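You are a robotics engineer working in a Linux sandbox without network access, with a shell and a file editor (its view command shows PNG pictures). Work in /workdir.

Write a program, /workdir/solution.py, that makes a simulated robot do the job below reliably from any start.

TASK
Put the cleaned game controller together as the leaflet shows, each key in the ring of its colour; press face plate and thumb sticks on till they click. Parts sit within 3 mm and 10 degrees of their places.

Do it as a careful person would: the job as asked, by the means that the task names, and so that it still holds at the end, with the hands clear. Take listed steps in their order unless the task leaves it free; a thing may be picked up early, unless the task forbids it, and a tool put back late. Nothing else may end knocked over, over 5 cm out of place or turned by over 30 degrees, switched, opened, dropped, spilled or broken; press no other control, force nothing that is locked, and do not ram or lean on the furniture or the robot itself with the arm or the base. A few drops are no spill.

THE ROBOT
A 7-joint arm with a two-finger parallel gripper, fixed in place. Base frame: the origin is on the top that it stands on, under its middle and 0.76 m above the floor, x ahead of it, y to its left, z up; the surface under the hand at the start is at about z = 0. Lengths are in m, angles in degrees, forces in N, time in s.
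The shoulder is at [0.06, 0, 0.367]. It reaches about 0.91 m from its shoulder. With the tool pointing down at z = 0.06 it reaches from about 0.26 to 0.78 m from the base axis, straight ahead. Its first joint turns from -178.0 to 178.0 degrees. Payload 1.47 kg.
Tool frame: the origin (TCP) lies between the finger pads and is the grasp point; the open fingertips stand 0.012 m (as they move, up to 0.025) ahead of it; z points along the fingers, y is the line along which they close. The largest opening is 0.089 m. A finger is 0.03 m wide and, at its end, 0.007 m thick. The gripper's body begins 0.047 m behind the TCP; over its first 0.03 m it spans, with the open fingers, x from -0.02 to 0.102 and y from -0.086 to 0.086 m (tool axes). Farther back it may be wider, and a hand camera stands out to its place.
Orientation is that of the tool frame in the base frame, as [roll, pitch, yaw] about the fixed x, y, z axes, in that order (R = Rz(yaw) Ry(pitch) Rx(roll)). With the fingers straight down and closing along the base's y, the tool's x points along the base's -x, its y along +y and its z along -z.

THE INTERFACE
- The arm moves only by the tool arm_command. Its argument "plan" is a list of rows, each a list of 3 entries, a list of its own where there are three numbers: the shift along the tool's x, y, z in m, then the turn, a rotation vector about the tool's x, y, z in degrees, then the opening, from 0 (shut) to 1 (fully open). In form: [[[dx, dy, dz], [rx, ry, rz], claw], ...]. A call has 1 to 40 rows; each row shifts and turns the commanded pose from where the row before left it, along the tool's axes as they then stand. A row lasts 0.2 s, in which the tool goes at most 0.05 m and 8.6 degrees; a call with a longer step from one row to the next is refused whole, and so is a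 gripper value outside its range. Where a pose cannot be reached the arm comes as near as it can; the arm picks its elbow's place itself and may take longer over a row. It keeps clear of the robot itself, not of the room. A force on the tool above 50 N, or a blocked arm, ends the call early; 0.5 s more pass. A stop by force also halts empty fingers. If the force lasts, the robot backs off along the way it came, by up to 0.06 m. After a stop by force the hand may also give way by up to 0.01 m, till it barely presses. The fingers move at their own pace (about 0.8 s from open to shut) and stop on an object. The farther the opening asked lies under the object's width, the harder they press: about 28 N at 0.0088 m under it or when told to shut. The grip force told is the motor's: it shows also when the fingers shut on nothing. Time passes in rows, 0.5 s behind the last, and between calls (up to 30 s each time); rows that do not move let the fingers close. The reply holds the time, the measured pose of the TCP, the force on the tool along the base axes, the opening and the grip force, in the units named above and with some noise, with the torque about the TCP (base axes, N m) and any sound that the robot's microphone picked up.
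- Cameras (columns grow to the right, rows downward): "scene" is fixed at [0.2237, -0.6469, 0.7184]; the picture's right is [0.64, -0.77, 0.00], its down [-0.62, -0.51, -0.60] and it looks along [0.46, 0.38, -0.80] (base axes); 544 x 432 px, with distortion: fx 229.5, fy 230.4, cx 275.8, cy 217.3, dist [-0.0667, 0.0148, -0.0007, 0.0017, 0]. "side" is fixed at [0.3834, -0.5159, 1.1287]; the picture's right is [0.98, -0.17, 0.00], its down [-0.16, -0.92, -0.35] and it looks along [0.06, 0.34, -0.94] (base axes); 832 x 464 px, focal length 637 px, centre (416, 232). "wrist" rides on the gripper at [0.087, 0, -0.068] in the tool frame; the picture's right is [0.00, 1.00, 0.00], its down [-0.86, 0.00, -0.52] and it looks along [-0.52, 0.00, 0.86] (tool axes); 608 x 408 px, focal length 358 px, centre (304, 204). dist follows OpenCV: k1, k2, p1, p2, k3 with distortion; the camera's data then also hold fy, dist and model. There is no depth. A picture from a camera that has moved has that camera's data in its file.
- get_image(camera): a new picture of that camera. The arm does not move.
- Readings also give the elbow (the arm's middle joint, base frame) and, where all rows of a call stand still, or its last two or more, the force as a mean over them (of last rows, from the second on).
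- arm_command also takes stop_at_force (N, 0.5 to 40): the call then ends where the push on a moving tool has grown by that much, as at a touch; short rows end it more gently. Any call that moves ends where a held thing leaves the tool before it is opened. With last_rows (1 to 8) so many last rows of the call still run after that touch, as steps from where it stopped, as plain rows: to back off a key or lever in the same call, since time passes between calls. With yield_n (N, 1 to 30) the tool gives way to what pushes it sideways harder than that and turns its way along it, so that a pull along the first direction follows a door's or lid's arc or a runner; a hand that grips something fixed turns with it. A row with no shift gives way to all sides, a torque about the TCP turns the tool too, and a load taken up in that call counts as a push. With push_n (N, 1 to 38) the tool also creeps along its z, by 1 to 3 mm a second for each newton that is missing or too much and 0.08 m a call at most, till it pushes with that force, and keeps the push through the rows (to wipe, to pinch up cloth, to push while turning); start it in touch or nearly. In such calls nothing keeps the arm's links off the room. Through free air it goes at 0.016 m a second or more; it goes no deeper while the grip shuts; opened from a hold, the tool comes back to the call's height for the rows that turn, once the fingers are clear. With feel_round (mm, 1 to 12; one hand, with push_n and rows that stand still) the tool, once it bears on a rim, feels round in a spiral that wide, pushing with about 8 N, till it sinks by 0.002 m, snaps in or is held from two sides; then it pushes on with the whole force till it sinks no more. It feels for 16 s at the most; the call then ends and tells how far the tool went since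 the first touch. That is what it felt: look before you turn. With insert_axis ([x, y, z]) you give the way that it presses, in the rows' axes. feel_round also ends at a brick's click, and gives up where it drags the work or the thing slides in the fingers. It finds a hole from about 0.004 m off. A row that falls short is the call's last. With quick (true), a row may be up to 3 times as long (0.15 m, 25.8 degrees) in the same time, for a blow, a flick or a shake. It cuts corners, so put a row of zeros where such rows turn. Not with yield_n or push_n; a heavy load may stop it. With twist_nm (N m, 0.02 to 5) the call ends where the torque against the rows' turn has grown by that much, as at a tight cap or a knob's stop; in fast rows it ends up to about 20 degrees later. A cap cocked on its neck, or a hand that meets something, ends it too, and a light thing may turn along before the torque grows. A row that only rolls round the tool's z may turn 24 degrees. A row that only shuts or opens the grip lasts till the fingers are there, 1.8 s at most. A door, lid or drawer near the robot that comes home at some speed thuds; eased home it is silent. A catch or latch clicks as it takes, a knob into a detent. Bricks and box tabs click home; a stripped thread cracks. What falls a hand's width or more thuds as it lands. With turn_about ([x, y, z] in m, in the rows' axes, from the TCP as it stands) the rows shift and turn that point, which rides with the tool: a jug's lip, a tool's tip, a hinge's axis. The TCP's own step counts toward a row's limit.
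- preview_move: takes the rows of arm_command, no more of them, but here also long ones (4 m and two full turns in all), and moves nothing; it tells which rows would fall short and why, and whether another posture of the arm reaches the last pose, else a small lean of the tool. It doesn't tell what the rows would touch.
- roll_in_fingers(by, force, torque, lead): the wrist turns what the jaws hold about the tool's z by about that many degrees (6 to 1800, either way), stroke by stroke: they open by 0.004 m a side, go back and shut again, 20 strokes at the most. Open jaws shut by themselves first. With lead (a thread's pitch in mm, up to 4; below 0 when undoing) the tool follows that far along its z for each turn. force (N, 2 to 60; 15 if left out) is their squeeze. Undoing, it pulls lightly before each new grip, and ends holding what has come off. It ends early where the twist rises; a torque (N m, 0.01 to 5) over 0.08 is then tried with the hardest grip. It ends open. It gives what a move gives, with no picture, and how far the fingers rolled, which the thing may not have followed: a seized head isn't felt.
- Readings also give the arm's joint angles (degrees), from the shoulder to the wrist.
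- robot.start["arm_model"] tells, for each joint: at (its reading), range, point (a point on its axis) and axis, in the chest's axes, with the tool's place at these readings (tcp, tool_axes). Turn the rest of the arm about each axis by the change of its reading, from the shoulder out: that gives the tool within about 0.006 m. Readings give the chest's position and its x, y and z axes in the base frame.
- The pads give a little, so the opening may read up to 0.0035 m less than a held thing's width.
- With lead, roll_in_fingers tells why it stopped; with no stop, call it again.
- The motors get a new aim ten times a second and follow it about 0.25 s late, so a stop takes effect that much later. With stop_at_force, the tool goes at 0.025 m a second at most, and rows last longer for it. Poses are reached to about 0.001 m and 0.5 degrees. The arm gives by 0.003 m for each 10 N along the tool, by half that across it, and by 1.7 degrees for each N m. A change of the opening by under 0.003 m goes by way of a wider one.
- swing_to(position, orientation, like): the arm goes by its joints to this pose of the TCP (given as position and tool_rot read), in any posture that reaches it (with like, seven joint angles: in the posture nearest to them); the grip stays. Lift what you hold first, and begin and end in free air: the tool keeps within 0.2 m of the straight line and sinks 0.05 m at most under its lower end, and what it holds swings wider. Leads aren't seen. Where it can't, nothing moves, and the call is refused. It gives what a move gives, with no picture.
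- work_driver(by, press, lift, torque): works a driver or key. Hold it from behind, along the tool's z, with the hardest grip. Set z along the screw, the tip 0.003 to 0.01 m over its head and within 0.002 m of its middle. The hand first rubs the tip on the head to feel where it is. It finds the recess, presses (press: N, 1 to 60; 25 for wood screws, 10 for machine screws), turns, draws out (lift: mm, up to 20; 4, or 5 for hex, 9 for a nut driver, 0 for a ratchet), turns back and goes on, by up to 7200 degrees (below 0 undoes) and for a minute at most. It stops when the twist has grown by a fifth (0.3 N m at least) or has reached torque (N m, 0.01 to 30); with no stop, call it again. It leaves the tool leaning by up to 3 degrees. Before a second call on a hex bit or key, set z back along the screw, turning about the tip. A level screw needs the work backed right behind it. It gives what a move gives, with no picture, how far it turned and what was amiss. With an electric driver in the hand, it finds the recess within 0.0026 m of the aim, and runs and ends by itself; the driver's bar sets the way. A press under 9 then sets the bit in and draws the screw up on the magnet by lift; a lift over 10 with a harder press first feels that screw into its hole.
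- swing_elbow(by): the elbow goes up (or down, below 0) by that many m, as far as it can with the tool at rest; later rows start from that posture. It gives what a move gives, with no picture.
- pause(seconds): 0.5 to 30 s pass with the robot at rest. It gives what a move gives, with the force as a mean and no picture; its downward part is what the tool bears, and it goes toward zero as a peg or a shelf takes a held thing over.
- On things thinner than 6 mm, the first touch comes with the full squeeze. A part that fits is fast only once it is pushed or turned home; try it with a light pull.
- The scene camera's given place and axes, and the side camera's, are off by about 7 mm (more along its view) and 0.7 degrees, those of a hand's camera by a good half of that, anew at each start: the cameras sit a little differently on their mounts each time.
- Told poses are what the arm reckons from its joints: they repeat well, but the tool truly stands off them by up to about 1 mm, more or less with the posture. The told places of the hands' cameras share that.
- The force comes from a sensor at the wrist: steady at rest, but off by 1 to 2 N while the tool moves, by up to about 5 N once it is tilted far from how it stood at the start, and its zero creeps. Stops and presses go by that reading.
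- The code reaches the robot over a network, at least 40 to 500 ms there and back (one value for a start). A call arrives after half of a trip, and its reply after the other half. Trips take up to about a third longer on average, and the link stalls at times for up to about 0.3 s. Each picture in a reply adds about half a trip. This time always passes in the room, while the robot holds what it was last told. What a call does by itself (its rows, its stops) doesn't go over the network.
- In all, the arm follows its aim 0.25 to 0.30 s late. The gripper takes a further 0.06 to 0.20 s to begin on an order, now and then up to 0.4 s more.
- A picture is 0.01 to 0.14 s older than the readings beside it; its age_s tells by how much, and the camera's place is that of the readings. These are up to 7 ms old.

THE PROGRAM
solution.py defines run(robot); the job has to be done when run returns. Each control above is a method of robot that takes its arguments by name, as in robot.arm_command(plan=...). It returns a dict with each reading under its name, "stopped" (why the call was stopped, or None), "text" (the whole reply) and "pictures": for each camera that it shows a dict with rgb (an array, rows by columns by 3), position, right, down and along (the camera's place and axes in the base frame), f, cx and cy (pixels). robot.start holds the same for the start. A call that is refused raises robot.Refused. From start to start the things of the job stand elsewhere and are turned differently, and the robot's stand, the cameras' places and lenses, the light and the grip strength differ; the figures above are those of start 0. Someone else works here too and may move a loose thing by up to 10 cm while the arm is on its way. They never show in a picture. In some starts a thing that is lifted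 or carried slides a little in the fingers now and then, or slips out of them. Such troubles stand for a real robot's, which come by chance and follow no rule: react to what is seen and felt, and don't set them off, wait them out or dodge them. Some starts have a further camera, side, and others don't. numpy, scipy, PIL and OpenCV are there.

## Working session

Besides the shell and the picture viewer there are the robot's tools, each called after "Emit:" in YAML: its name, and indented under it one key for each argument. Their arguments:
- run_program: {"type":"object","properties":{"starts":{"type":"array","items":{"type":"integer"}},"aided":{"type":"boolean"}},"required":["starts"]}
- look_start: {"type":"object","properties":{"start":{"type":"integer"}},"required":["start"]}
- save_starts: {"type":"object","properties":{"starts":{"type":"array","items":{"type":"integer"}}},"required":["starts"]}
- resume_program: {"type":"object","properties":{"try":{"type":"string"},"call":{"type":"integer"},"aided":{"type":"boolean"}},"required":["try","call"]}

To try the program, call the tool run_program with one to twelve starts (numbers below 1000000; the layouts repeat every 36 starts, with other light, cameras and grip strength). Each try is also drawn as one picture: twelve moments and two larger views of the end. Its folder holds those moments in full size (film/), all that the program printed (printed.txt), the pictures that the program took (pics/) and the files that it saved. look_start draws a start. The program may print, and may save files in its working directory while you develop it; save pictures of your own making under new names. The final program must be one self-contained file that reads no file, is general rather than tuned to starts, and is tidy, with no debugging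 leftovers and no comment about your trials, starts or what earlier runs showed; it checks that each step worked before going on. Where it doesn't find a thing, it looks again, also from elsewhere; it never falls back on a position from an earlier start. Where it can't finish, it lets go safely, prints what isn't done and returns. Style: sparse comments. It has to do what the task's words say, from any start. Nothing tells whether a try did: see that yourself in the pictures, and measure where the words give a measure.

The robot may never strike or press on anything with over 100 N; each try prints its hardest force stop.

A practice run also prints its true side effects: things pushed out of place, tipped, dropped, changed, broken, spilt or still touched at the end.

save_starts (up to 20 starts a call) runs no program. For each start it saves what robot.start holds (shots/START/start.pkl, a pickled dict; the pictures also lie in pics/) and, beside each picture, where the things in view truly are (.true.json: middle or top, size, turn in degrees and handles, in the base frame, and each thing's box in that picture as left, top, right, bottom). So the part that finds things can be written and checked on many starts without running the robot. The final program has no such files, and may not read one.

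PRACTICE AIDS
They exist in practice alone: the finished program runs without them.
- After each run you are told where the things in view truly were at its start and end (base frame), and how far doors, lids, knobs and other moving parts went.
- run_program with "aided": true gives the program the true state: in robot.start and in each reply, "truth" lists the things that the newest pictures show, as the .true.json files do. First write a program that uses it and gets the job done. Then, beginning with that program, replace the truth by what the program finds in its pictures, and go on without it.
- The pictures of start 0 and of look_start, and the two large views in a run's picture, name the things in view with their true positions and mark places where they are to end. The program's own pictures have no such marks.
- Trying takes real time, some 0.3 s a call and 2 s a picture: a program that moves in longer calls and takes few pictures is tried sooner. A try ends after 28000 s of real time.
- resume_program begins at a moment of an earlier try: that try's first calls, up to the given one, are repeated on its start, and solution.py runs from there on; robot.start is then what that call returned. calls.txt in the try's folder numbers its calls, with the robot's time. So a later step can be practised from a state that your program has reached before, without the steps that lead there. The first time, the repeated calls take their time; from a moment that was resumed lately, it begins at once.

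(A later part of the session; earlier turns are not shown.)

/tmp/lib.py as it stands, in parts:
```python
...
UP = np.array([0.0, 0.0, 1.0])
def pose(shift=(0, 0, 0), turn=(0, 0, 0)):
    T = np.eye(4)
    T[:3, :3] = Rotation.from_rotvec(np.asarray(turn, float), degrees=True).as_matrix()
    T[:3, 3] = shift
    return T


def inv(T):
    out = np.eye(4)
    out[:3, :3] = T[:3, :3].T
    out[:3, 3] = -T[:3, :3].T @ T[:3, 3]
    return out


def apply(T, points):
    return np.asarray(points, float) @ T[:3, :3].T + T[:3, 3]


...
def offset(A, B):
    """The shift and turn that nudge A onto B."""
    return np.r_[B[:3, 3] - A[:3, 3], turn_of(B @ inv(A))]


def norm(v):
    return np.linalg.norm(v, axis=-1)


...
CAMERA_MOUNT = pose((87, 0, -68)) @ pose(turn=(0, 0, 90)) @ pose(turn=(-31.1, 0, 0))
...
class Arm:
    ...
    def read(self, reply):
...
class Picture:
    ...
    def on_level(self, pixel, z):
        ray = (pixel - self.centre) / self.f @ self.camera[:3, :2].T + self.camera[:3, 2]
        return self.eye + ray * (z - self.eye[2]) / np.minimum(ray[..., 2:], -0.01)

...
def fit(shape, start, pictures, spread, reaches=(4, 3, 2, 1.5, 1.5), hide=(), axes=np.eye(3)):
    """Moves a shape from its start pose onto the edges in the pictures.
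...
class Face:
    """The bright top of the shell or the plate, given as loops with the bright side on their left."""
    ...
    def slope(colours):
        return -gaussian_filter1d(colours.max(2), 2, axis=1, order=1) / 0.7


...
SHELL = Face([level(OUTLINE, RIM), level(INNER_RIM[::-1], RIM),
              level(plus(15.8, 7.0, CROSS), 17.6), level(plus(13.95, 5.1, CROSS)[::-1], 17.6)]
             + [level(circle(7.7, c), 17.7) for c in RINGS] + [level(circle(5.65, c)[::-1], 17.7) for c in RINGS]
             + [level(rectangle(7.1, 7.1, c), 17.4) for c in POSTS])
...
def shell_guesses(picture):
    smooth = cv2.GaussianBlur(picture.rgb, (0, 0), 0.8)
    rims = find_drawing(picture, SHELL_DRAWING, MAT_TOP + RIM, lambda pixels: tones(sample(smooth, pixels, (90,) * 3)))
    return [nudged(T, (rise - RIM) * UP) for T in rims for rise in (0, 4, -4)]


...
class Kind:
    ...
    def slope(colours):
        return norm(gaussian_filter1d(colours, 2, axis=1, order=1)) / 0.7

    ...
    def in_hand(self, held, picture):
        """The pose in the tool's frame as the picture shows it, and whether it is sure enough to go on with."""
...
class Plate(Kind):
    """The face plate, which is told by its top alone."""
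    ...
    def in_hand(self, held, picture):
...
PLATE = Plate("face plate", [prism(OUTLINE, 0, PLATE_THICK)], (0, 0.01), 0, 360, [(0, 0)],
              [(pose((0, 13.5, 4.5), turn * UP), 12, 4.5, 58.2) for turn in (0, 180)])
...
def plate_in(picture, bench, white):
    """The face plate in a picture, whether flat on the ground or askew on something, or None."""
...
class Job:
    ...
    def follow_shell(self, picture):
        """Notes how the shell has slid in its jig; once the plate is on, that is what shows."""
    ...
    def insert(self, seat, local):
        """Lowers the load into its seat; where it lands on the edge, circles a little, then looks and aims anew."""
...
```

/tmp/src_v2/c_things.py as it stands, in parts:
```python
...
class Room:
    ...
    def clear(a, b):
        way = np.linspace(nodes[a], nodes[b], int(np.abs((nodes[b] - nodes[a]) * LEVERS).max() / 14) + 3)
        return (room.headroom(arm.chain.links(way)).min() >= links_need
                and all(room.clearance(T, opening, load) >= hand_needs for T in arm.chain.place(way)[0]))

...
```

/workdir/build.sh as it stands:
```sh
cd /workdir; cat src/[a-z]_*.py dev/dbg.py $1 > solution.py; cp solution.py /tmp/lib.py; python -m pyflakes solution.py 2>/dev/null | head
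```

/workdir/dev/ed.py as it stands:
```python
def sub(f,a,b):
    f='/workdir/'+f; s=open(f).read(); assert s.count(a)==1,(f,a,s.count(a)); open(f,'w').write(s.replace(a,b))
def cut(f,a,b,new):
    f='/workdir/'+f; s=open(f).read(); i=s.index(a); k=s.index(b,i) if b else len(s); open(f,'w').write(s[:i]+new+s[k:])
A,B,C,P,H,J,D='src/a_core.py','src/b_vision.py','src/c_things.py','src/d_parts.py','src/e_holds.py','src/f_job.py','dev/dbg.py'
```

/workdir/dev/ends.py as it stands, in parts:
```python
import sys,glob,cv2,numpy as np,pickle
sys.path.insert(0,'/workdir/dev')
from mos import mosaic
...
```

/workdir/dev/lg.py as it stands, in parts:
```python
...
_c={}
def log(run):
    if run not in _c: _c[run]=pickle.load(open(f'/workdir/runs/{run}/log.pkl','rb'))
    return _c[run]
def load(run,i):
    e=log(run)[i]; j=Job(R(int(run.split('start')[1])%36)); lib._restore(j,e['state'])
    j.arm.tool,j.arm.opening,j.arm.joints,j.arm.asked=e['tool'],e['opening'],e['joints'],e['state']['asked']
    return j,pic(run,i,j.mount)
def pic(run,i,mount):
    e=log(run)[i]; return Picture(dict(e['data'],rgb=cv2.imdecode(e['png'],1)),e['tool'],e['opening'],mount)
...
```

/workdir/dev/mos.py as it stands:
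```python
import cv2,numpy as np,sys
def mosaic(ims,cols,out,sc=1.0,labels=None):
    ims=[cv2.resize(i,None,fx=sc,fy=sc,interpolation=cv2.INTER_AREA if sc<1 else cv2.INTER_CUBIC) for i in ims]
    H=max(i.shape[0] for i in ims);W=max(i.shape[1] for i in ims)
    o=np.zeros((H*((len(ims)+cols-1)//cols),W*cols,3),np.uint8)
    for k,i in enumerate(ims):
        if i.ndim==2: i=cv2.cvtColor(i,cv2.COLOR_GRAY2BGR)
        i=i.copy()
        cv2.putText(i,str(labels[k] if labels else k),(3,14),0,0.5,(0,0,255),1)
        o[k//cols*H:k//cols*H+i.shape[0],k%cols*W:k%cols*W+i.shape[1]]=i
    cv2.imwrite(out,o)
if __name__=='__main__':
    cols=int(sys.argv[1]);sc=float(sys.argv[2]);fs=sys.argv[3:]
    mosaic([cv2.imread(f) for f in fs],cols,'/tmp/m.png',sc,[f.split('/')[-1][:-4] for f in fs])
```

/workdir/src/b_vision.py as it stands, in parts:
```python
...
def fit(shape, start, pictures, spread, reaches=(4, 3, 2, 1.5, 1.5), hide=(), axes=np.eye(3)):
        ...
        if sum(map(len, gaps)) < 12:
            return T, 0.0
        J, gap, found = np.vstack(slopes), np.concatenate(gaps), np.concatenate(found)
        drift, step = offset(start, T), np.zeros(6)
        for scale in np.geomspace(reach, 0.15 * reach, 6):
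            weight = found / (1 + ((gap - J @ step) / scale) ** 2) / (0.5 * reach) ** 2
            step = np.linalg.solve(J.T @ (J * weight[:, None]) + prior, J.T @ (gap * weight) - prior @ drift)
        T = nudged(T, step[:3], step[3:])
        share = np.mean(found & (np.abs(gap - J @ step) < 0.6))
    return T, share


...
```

```bash
cd /workdir && cat > dev/t_truth.py <<'E'
from lg import *
for run in sys.argv[1:]:
    G=log(run); print(run,len(G))
    last={}
    for i,e in enumerate(G):
        if e['truth'] and i>len(G)-45:
            t=e['truth']; t=t if isinstance(t,list) else t.get('things',t)
            if i==len(G)-1: print(str(t)[:1500])
            print(i,[x.get('name') for x in t])
E
python dev/t_truth.py 050_start209 | tail -32 | cut -c1-1600
```

```text
050_start209 81
38 ['rumble motor', 'rumble motor', 'orange battery', 'yellow push key', 'red push key', 'green push key', 'blue push key', 'cross key', 'face plate', 'thumb stick', 'thumb stick', 'controller shell', 'blue work mat', 'left bench drawer']
43 ['rumble motor', 'rumble motor', 'orange battery', 'yellow push key', 'red push key', 'green push key', 'blue push key', 'cross key', 'face plate', 'thumb stick', 'thumb stick', 'kitchen scale tare button', 'kitchen scale', 'controller shell', 'blue work mat', 'measuring jug']
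44 ['rumble motor', 'rumble motor', 'orange battery', 'yellow push key', 'red push key', 'green push key', 'blue push key', 'cross key', 'face plate', 'thumb stick', 'thumb stick', 'kitchen scale tare button', 'kitchen scale', 'controller shell', 'blue work mat', 'measuring jug']
45 ['rumble motor', 'rumble motor', 'orange battery', 'yellow push key', 'red push key', 'green push key', 'blue push key', 'cross key', 'face plate', 'thumb stick', 'thumb stick', 'kitchen scale tare button', 'kitchen scale', 'controller shell', 'blue work mat', 'measuring jug']
49 ['rumble motor', 'rumble motor', 'orange battery', 'yellow push key', 'red push key', 'green push key', 'blue push key', 'cross key', 'face plate', 'thumb stick', 'thumb stick', 'controller shell', 'blue work mat', 'kitchen scale tare button', 'controller leaflet', 'kitchen scale']
50 ['rumble motor', 'rumble motor', 'orange battery', 'yellow push key', 'red push key', 'green push key', 'blue push key', 'cross key', 'face plate', 'thumb stick', 'thumb stick', 'controller shell', 'blue work mat', 'kitchen scale tare button', 'controller leaflet', 'kitchen scale']
51 ['rumble motor', 'rumble motor', 'orange battery', 'yellow push key', 'red push key', 'green push key', 'blue push key', 'cross key', 'face plate', 'thumb stick', 'thumb stick', 'blue work mat', 'controller shell', 'kitchen scale tare button', 'controller leaflet', 'kitchen scale']
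55 ['rumble motor', 'rumble motor', 'orange battery', 'yellow push key', 'red push key', 'green push key', 'blue push key', 'cross key', 'face plate', 'thumb stick', 'thumb stick', 'controller leaflet', 'kitchen scale tare button', 'blue work mat', 'controller shell', 'kitchen scale']
56 ['rumble motor', 'rumble motor', 'orange battery', 'yellow push key', 'red push key', 'green push key', 'blue push key', 'cross key', 'face plate', 'thumb stick', 'thumb stick', 'controller leaflet', 'kitchen scale tare button', 'blue work mat', 'controller shell', 'kitchen scale']
57 ['rumble motor', 'rumble motor', 'orange battery', 'yellow push key', 'red push key', 'green push key', 'blue push key', 'cross key', 'face plate', 'thumb stick', 'thumb stick', 'controller leaflet', 'kitchen scale tare button', 'blue work mat', 'controller shell', 'kitchen scale']
67 ['rumble motor', 'rumble motor', 'orange battery', 'yellow push key', 'red push key', 'green push key', 'blue push key', 'cross key', 'face plate', 'thumb stick', 'thumb stick', 'controller shell', 'blue work mat', 'kitchen scale tare button', 'kitchen scale', 'measuring jug']
68 ['rumble motor', 'rumble motor', 'orange battery', 'yellow push key', 'red push key', 'green push key', 'blue push key', 'cross key', 'face plate', 'thumb stick', 'thumb stick', 'kitchen scale tare button', 'controller shell', 'blue work mat', 'kitchen scale', 'controller leaflet']
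69 ['rumble motor', 'rumble motor', 'orange battery', 'yellow push key', 'red push key', 'green push key', 'blue push key', 'cross key', 'face plate', 'thumb stick', 'thumb stick', 'controller shell', 'blue work mat', 'kitchen scale tare button', 'kitchen scale', 'controller leaflet']
73 ['rumble motor', 'rumble motor', 'orange battery', 'yellow push key', 'red push key', 'green push key', 'blue push key', 'cross key', 'face plate', 'thumb stick', 'thumb stick', 'controller shell', 'blue work mat', 'controller leaflet', 'kitchen scale tare button', 'kitchen scale']
74 ['rumble motor', 'rumble motor', 'orange battery', 'yellow push key', 'red push key', 'green push key', 'blue push key', 'cross key', 'face plate', 'thumb stick', 'thumb stick', 'kitchen scale tare button', 'controller shell', 'blue work mat', 'controller leaflet', 'kitchen scale']
75 ['rumble motor', 'rumble motor', 'orange battery', 'yellow push key', 'red push key', 'green push key', 'blue push key', 'cross key', 'face plate', 'thumb stick', 'thumb stick', 'kitchen scale tare button', 'blue work mat', 'controller shell', 'controller leaflet', 'kitchen scale']
```

```bash
cd /workdir && cat > dev/t_truth.py <<'E'
from lg import *
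for run in sys.argv[1:]:
    G=log(run); e=[e for e in G if e['truth']][-1]; t={}
    print(e['truth'][0], e['truth'][8])
    sh=next(x for x in e['truth'] if x['name']=='controller shell')
    S=pose(np.array(sh['middle'])*1000*(1,1,0)+6*UP,sh['turn']*UP) if 'turn' in sh else None
    print(sh)
    for x in e['truth'][:11]: print(x['name'],apply(inv(S),np.array(x['middle'])*1000) if S is not None else x, x.get('turn',0)-sh.get('turn',0))
    for i,e in enumerate(G):
        j,p=load(run,i) if e['state']['bench'] is not None else (None,None)
        if j and run.endswith('209') and i>55: print(i,len(e['truth'] or ()),apply(inv(j.bench),p.on_level(p.centre,10)),round(p.eye[2]))
E
python dev/t_truth.py 050_start209 050_start210| cut -c1-400;  grep -B7 -A6 TROUBLE runs/050_start210/notes.txt | cut -c1-140
```

```text
{'name': 'rumble motor', 'centre': [0.32, -0.094, 0.017], 'size': [0.016, 0.016, 0.013], 'yaw': 177.0, 'tilt': 0, 'foot_top_z': [0.01, 0.023]} {'name': 'face plate', 'centre': [0.385, -0.117, 0.029], 'size': [0.159, 0.097, 0.009], 'yaw': -45.0, 'tilt': 0, 'foot_top_z': [0.024, 0.033]}
{'name': 'controller shell', 'centre': [0.385, -0.117, 0.022], 'size': [0.159, 0.097, 0.031], 'yaw': -45.0, 'tilt': 0, 'foot_top_z': [0.006, 0.037]}
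rumble motor {'name': 'rumble motor', 'centre': [0.32, -0.094, 0.017], 'size': [0.016, 0.016, 0.013], 'yaw': 177.0, 'tilt': 0, 'foot_top_z': [0.01, 0.023]} 0
rumble motor {'name': 'rumble motor', 'centre': [0.407, -0.182, 0.017], 'size': [0.016, 0.016, 0.013], 'yaw': 140.0, 'tilt': 0, 'foot_top_z': [0.01, 0.023]} 0
orange battery {'name': 'orange battery', 'centre': [0.402, -0.099, 0.017], 'size': [0.036, 0.02, 0.013], 'yaw': -45.0, 'tilt': 0, 'foot_top_z': [0.01, 0.023]} 0
yellow push key {'name': 'yellow push key', 'centre': [0.443, -0.13, 0.028], 'size': [0.011, 0.011, 0.02], 'yaw': 147.0, 'tilt': 0, 'foot_top_z': [0.018, 0.039]} 0
red push key {'name': 'red push key', 'centre': [0.443, -0.149, 0.028], 'size': [0.011, 0.011, 0.02], 'yaw': 15.0, 'tilt': 0, 'foot_top_z': [0.018, 0.039]} 0
green push key {'name': 'green push key', 'centre': [0.424, -0.149, 0.028], 'size': [0.011, 0.011, 0.02], 'yaw': 60.0, 'tilt': 0, 'foot_top_z': [0.018, 0.039]} 0
blue push key {'name': 'blue push key', 'centre': [0.424, -0.13, 0.028], 'size': [0.011, 0.011, 0.02], 'yaw': -97.0, 'tilt': 0, 'foot_top_z': [0.018, 0.039]} 0
cross key {'name': 'cross key', 'centre': [0.363, -0.068, 0.028], 'size': [0.027, 0.027, 0.02], 'yaw': 135.0, 'tilt': 0, 'foot_top_z': [0.018, 0.038]} 0
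face plate {'name': 'face plate', 'centre': [0.385, -0.117, 0.029], 'size': [0.159, 0.097, 0.009], 'yaw': -45.0, 'tilt': 0, 'foot_top_z': [0.024, 0.033]} 0
thumb stick {'name': 'thumb stick', 'centre': [0.371, -0.105, 0.036], 'size': [0.019, 0.019, 0.025], 'yaw': -14.0, 'tilt': 1, 'foot_top_z': [0.023, 0.049]} 0
thumb stick {'name': 'thumb stick', 'centre': [0.493, -0.368, 0.018], 'size': [0.019, 0.019, 0.025], 'yaw': -112.0, 'tilt': 0, 'foot_top_z': [0.006, 0.031]} 0
56 16 [ 358.6 -141.     3.4] 156
57 16 [ 354.8 -137.9    3.4] 142
58 0 [51.8 -4.1  3.4] 150
59 0 [0.6 0.  3.4] 264
60 0 [47.2 -3.6  3.4] 153
61 0 [-1.5 -5.5  3.4] 220
62 0 [-181.7    0.6    3.4] 249
63 0 [-178.6   12.1    3.4] 125
64 0 [-8.1 12.3  3.4] 141
65 0 [0.6 0.6 3.4] 265
66 0 [-8.8  3.3  3.4] 170
67 16 [195.4 -21.2   3.4] 208
68 16 [190.6 -20.2   3.4] 164
69 16 [199.1 -21.9   3.4] 173
70 0 [-19.9  -5.    3.4] 187
71 0 [-0.5 -0.4  3.4] 265
72 0 [-19.7 -10.3   3.4] 188
73 16 [ 254.  -101.9    3.4] 207
74 16 [ 256.8 -107.1    3.4] 164
75 16 [ 257.  -102.5    3.4] 173
76 0 [15.8 -3.9  3.4] 188
77 0 [0.7 0.  3.4] 265
78 0 [16.4 -9.6  3.4] 187
79 0 [-1.2 -5.4  3.4] 220
80 0 [ 0.8 -0.2  3.4] 265
{'name': 'rumble motor', 'centre': [0.478, -0.109, 0.017], 'size': [0.016, 0.016, 0.013], 'yaw': 79.0, 'tilt': 0, 'foot_top_z': [0.01, 0.023]} {'name': 'face plate', 'centre': [0.455, -0.046, 0.029], 'size': [0.159, 0.097, 0.009], 'yaw': -44.0, 'tilt': 0, 'foot_top_z': [0.024, 0.033]}
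{'name': 'controller shell', 'centre': [0.455, -0.045, 0.022], 'size': [0.159, 0.097, 0.031], 'yaw': -45.0, 'tilt': 0, 'foot_top_z': [0.006, 0.037]}
rumble motor {'name': 'rumble motor', 'centre': [0.478, -0.109, 0.017], 'size': [0.016, 0.016, 0.013], 'yaw': 79.0, 'tilt': 0, 'foot_top_z': [0.01, 0.023]} 0
rumble motor {'name': 'rumble motor', 'centre': [0.391, -0.022, 0.017], 'size': [0.016, 0.016, 0.013], 'yaw': -35.0, 'tilt': 0, 'foot_top_z': [0.01, 0.023]} 0
orange battery {'name': 'orange battery', 'centre': [0.472, -0.027, 0.017], 'size': [0.036, 0.02, 0.013], 'yaw': 135.0, 'tilt': 0, 'foot_top_z': [0.01, 0.023]} 0
yellow push key {'name': 'yellow push key', 'centre': [0.513, -0.057, 0.028], 'size': [0.011, 0.011, 0.02], 'yaw': -105.0, 'tilt': 0, 'foot_top_z': [0.018, 0.039]} 0
red push key {'name': 'red push key', 'centre': [0.513, -0.076, 0.028], 'size': [0.011, 0.011, 0.02], 'yaw': -53.0, 'tilt': 0, 'foot_top_z': [0.018, 0.039]} 0
green push key {'name': 'green push key', 'centre': [0.494, -0.076, 0.028], 'size': [0.011, 0.011, 0.02], 'yaw': 158.0, 'tilt': 0, 'foot_top_z': [0.018, 0.039]} 0
blue push key {'name': 'blue push key', 'centre': [0.494, -0.057, 0.028], 'size': [0.011, 0.011, 0.02], 'yaw': 41.0, 'tilt': 0, 'foot_top_z': [0.018, 0.039]} 0
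cross key {'name': 'cross key', 'centre': [0.432, 0.004, 0.028], 'size': [0.027, 0.027, 0.02], 'yaw': -44.0, 'tilt': 0, 'foot_top_z': [0.018, 0.038]} 0
face plate {'name': 'face plate', 'centre': [0.455, -0.046, 0.029], 'size': [0.159, 0.097, 0.009], 'yaw': -44.0, 'tilt': 0, 'foot_top_z': [0.024, 0.033]} 0
thumb stick {'name': 'thumb stick', 'centre': [0.605, -0.201, 0.018], 'size': [0.019, 0.019, 0.025], 'yaw': -21.0, 'tilt': 0, 'foot_top_z': [0.006, 0.031]} 0
thumb stick {'name': 'thumb stick', 'centre': [0.44, -0.033, 0.036], 'size': [0.019, 0.019, 0.025], 'yaw': -174.0, 'tilt': 1, 'foot_top_z': [0.024, 0.049]} 0
 191 p26 sits motor [ 0.9 -0.2 -0.0] 0.86 0.04
 195 p27 shell [-0.3 -0.2 -0.1 -0.1] 0.74
 195 p27 sits motor [0.5 0.0 0.0] 0.66 0.08
 200 p29 found motor [ 30.7 -151.6  0.4] 0.01 0.41
 200 p29 hold [ 0.0 0.0 26.3] 0.00 16 2.32 25.88
 208 p30 hover [ 0.0 -0.6 0.0] 0.67 0.44
 214 p30 gripped 7.60 [-0.5 -0.0 -0.7]
 214 p30 TROUBLE the fingers missed the motor
 272 p41 found motor [ 54.6 -218.5  0.0] 0.01 0.65
 272 p41 hold [ 0.0 0.0 26.3] 0.00 16 2.32 25.88
 284 p42 hover [-0.6 -0.5 0.0] 0.75 0.63
 289 p42 gripped 16.00 [ 0.3 -0.6 -0.7]
 294 p43 in hand [-0.2 -0.2 -0.3 -0.2] 0.83
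 294 p43 shell [0.2 0.5 0.1 0.1] 0.71
--
 549 p76 sits green key [0.3 0.1 0.1] 0.65 0.02
 551 p77 plate [-234.8  52.7  5.5] 0.25 0.77 True
 551 p77 found face plate [-234.8  52.7  5.5] 0.25 0.77
 551 p77 hold [ -0.0 -13.5 18.3] 0.00 58.20 11.63 5.26
 556 p78 hover [ 0.3 -0.7 -0.0] 0.74 0.83
 561 p78 gripped 58.80 [ 0.1 0.3 -0.9]
 570 p79 in hand [-0.2 -0.3 0.4 -0.1 0.1 0.0] 0.58
 570 p79 TROUBLE the face plate has slid in the fingers
 587 p80 shell [-0.4 -0.9 -0.1 0.5] 0.65
 587 p80 sits battery [-0.2 -0.2 0.2] 0.84 0.05
 587 p80 sits motor [ 0.5 -0.4 0.0] 0.62 0.09
 587 p80 sits motor [-0.1 0.2 0.1] 0.77 0.04
 587 p80 sits cross key [ 1.1 -0.3 0.1] 0.41 0.00
 587 p80 sits blue key [ 0.8 -1.1 0.1] 0.72 0.05
```

```bash
cd /workdir && python dev/lg.py 3 1.0 050_start210:3,27,43,77,79,80; for r in runs/04[4-9]* runs/05*; do echo -n "$r "; grep " shell \[" $r/notes.txt | awk '{print $NF}' | sort -n | awk '{a[NR]=$1} END{print a[1],a[int(NR*0.1)+1],a[int(NR/2)+1]}'; done | sort -k4 -n | head; grep -h -A0 "in hand" runs/04[6-9]*/notes.txt runs/05*/notes.txt | awk 'NF>10{print $NF}' | sort -n | head -8 | xargs
```

```text
runs/047_start44 0.05 0.05 0.06
runs/049_start205 0.61 0.63 0.75
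runs/044_start48 0.65 0.67 0.77
runs/050_start210 0.64 0.66 0.77
runs/049_start201 0.69 0.70 0.80
runs/046_start43 0.00 0.75 0.81
runs/048_start52 0.68 0.75 0.83
runs/049_start208 0.71 0.76 0.83
runs/048_start51 0.70 0.74 0.84
runs/049_start206 0.72 0.75 0.84
0.58 0.62 0.69 0.72 0.74 0.75 0.76 0.76
```

View /tmp/m.png

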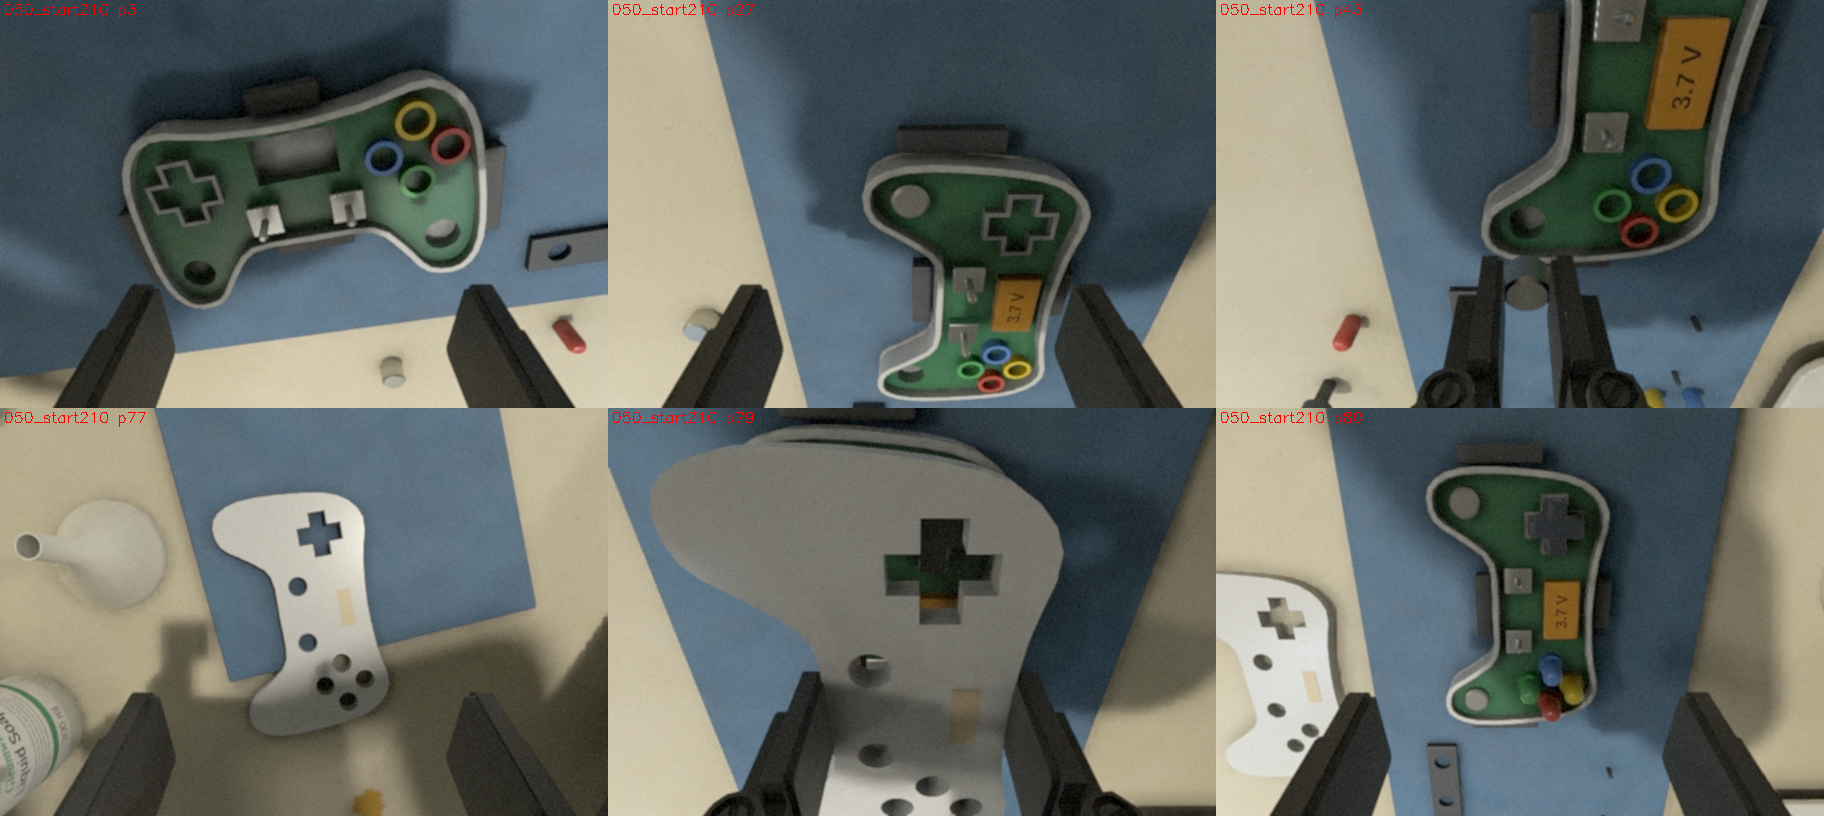

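```bash
cd /workdir && cat > dev/t_tmp.py <<'E'
from lg import *
import re,lg
out=[]
lib.note=lambda *a: out.append(a)
blue=Plate.slope; mn=lambda c: Face.slope(c.min(2,keepdims=True))
rows=collections.defaultdict(list)
for d in sorted(sum((glob.glob('/workdir/runs/'+a+'*') for a in ('046','048','049','050')),[])):
    run=d.split('/')[-1]; L=open(d+'/notes.txt').read().split('\n'); seen=0
    for l in L:
        w=l.split()
        if len(w)<3: continue
        i=int(w[1][1:])
        what='hand' if ' in hand ' in l and len(re.findall(r'\d\.\d',l))==7 else 'find' if w[2]=='plate' and len(w)>3 and 'True' in l else 'closed' if 'sits face' in l else None
        if not what: continue
        j,p=load(run,i); r=[]
        for s in (blue,mn):
            Plate.slope=staticmethod(s)
            if what=='hand': PLATE.in_hand(j.load.held,p); r+=[out[-1][2],*out[-1][1][[0,2]]]
            if what=='find': q=plate_in(p,j.bench,j.white); r+=[q.share,*apply(inv(j.bench),q.centre)[:2]] if q else [0,0,0]
            if what=='closed': j2,_=load(run,i); j2.follow_shell(p); r+=[out[-1][2],*out[-1][1][:2]]
        rows[what].append(r)
        if min(r[0],r[3])<0.7 or abs(r[1]-r[4])+abs(r[2]-r[5])>0.8: print(run,i,what,np.round(r,2).tolist())
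    lg._c.clear()
for k,v in rows.items(): v=np.array(v); print(k,len(v),v[:,[0,3]].mean(0).round(3).tolist(),v[:,[0,3]].min(0).round(3).tolist())
for run in ('049_start205','044_start48','050_start210','049_start201'):
    r=[]
    for i in range(1,7):
        j,_=load(run,i); p=pic(run,i,CAMERA_MOUNT)
        f=[fit(SHELL,g,[p],(20,20,20,5,5,5),(8,6,4,3,2,1.5,1.5)) for g in shell_guesses(p)]
        b=max(f,key=lambda x:x[1]); r.append((round(b[1],2),round(max([0]+[x[1] for x in f if norm(offset(x[0],b[0])[:3])>1.5]),2)))
    print(run,np.array(r).tolist())
E
python dev/t_tmp.py
```

```text
048_start52 8 find [0.7, -182.03, -0.25, 0.68, -182.03, -0.24]
049_start201 8 find [0.7, -181.71, 0.83, 0.64, -181.73, 0.87]
049_start201 68 find [0.71, -180.85, 1.29, 0.64, -180.88, 1.32]
049_start202 67 hand [0.69, -0.41, 0.55, 0.79, -0.41, 0.53]
049_start205 8 find [0.68, -184.56, 34.04, 0.6, -184.61, 34.01]
049_start205 66 hand [0.62, -0.71, 0.96, 0.74, -0.7, 0.94]
049_start205 67 closed [0.72, -0.28, -0.48, 0.68, -0.26, -0.44]
049_start205 81 closed [0.74, -0.28, -0.93, 0.7, -0.27, -0.94]
049_start206 8 find [0.77, -181.95, 0.06, 0.68, -181.95, 0.1]
049_start208 8 find [0.7, -182.09, -1.02, 0.66, -182.16, -1.01]
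049_start208 65 find [0.73, -181.77, -0.25, 0.67, -181.74, -0.26]
050_start210 8 find [0.69, -234.38, 53.04, 0.66, -234.23, 52.66]
050_start210 77 find [0.77, -234.79, 52.74, 0.68, -234.7, 52.73]
050_start210 79 hand [0.58, -0.23, 0.44, 0.71, -0.25, 0.45]
050_start210 85 closed [0.69, -0.22, 0.99, 0.66, -0.22, 0.94]
closed 79 [0.888, 0.879] [0.691, 0.659]
find 48 [0.89, 0.866] [0.678, 0.605]
hand 24 [0.815, 0.864] [0.584, 0.713]
049_start205 [[0.92, 0.18], [0.74, 0.21], [0.78, 0.4], [0.81, 0.34], [0.68, 0.39], [0.65, 0.41]]
044_start48 [[0.9, 0.38], [0.76, 0.29], [0.77, 0.33], [0.87, 0.27], [0.71, 0.22], [0.77, 0.29]]
050_start210 [[0.68, 0.15], [0.67, 0.38], [0.87, 0.32], [0.77, 0.17], [0.78, 0.28], [0.95, 0.32]]
049_start201 [[0.93, 0.18], [0.86, 0.37], [0.84, 0.33], [0.93, 0.22], [0.77, 0.28], [0.76, 0.17]]
```

```bash
cd /workdir && cat > /tmp/e.py <<'E'
import sys; sys.path.insert(0,'/workdir/dev')
from ed import *
sub(B,'''        share = np.mean(found & (np.abs(gap - J @ step) < 0.6))
''','''        gap = gap - J @ step
        blur = np.clip(np.median(gap), -0.5, 0.5)  # a soft lens moves all edges alike
        share = np.mean(found & (np.abs(gap - blur) < 0.6))
''')
E
python /tmp/e.py && sh build.sh && python dev/t_tmp.py
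```

```text
049_start202 67 hand [0.68, -0.41, 0.55, 0.79, -0.41, 0.53]
049_start205 66 hand [0.69, -0.71, 0.96, 0.8, -0.7, 0.95]
050_start210 79 hand [0.61, -0.23, 0.45, 0.78, -0.25, 0.46]
050_start210 85 closed [0.74, -0.22, 0.99, 0.69, -0.22, 0.94]
closed 79 [0.919, 0.919] [0.736, 0.691]
find 48 [0.962, 0.952] [0.847, 0.805]
hand 24 [0.825, 0.876] [0.613, 0.784]
049_start205 [[0.99, 0.18], [0.94, 0.15], [0.9, 0.4], [0.93, 0.31], [0.86, 0.37], [0.89, 0.44]]
044_start48 [[0.97, 0.35], [0.94, 0.21], [0.91, 0.21], [0.94, 0.2], [0.89, 0.17], [0.94, 0.25]]
050_start210 [[0.92, 0.13], [0.85, 0.36], [0.92, 0.28], [0.9, 0.14], [0.93, 0.22], [1.0, 0.27]]
049_start201 [[1.0, 0.17], [0.96, 0.34], [0.94, 0.32], [0.97, 0.15], [0.91, 0.18], [0.9, 0.13]]
```

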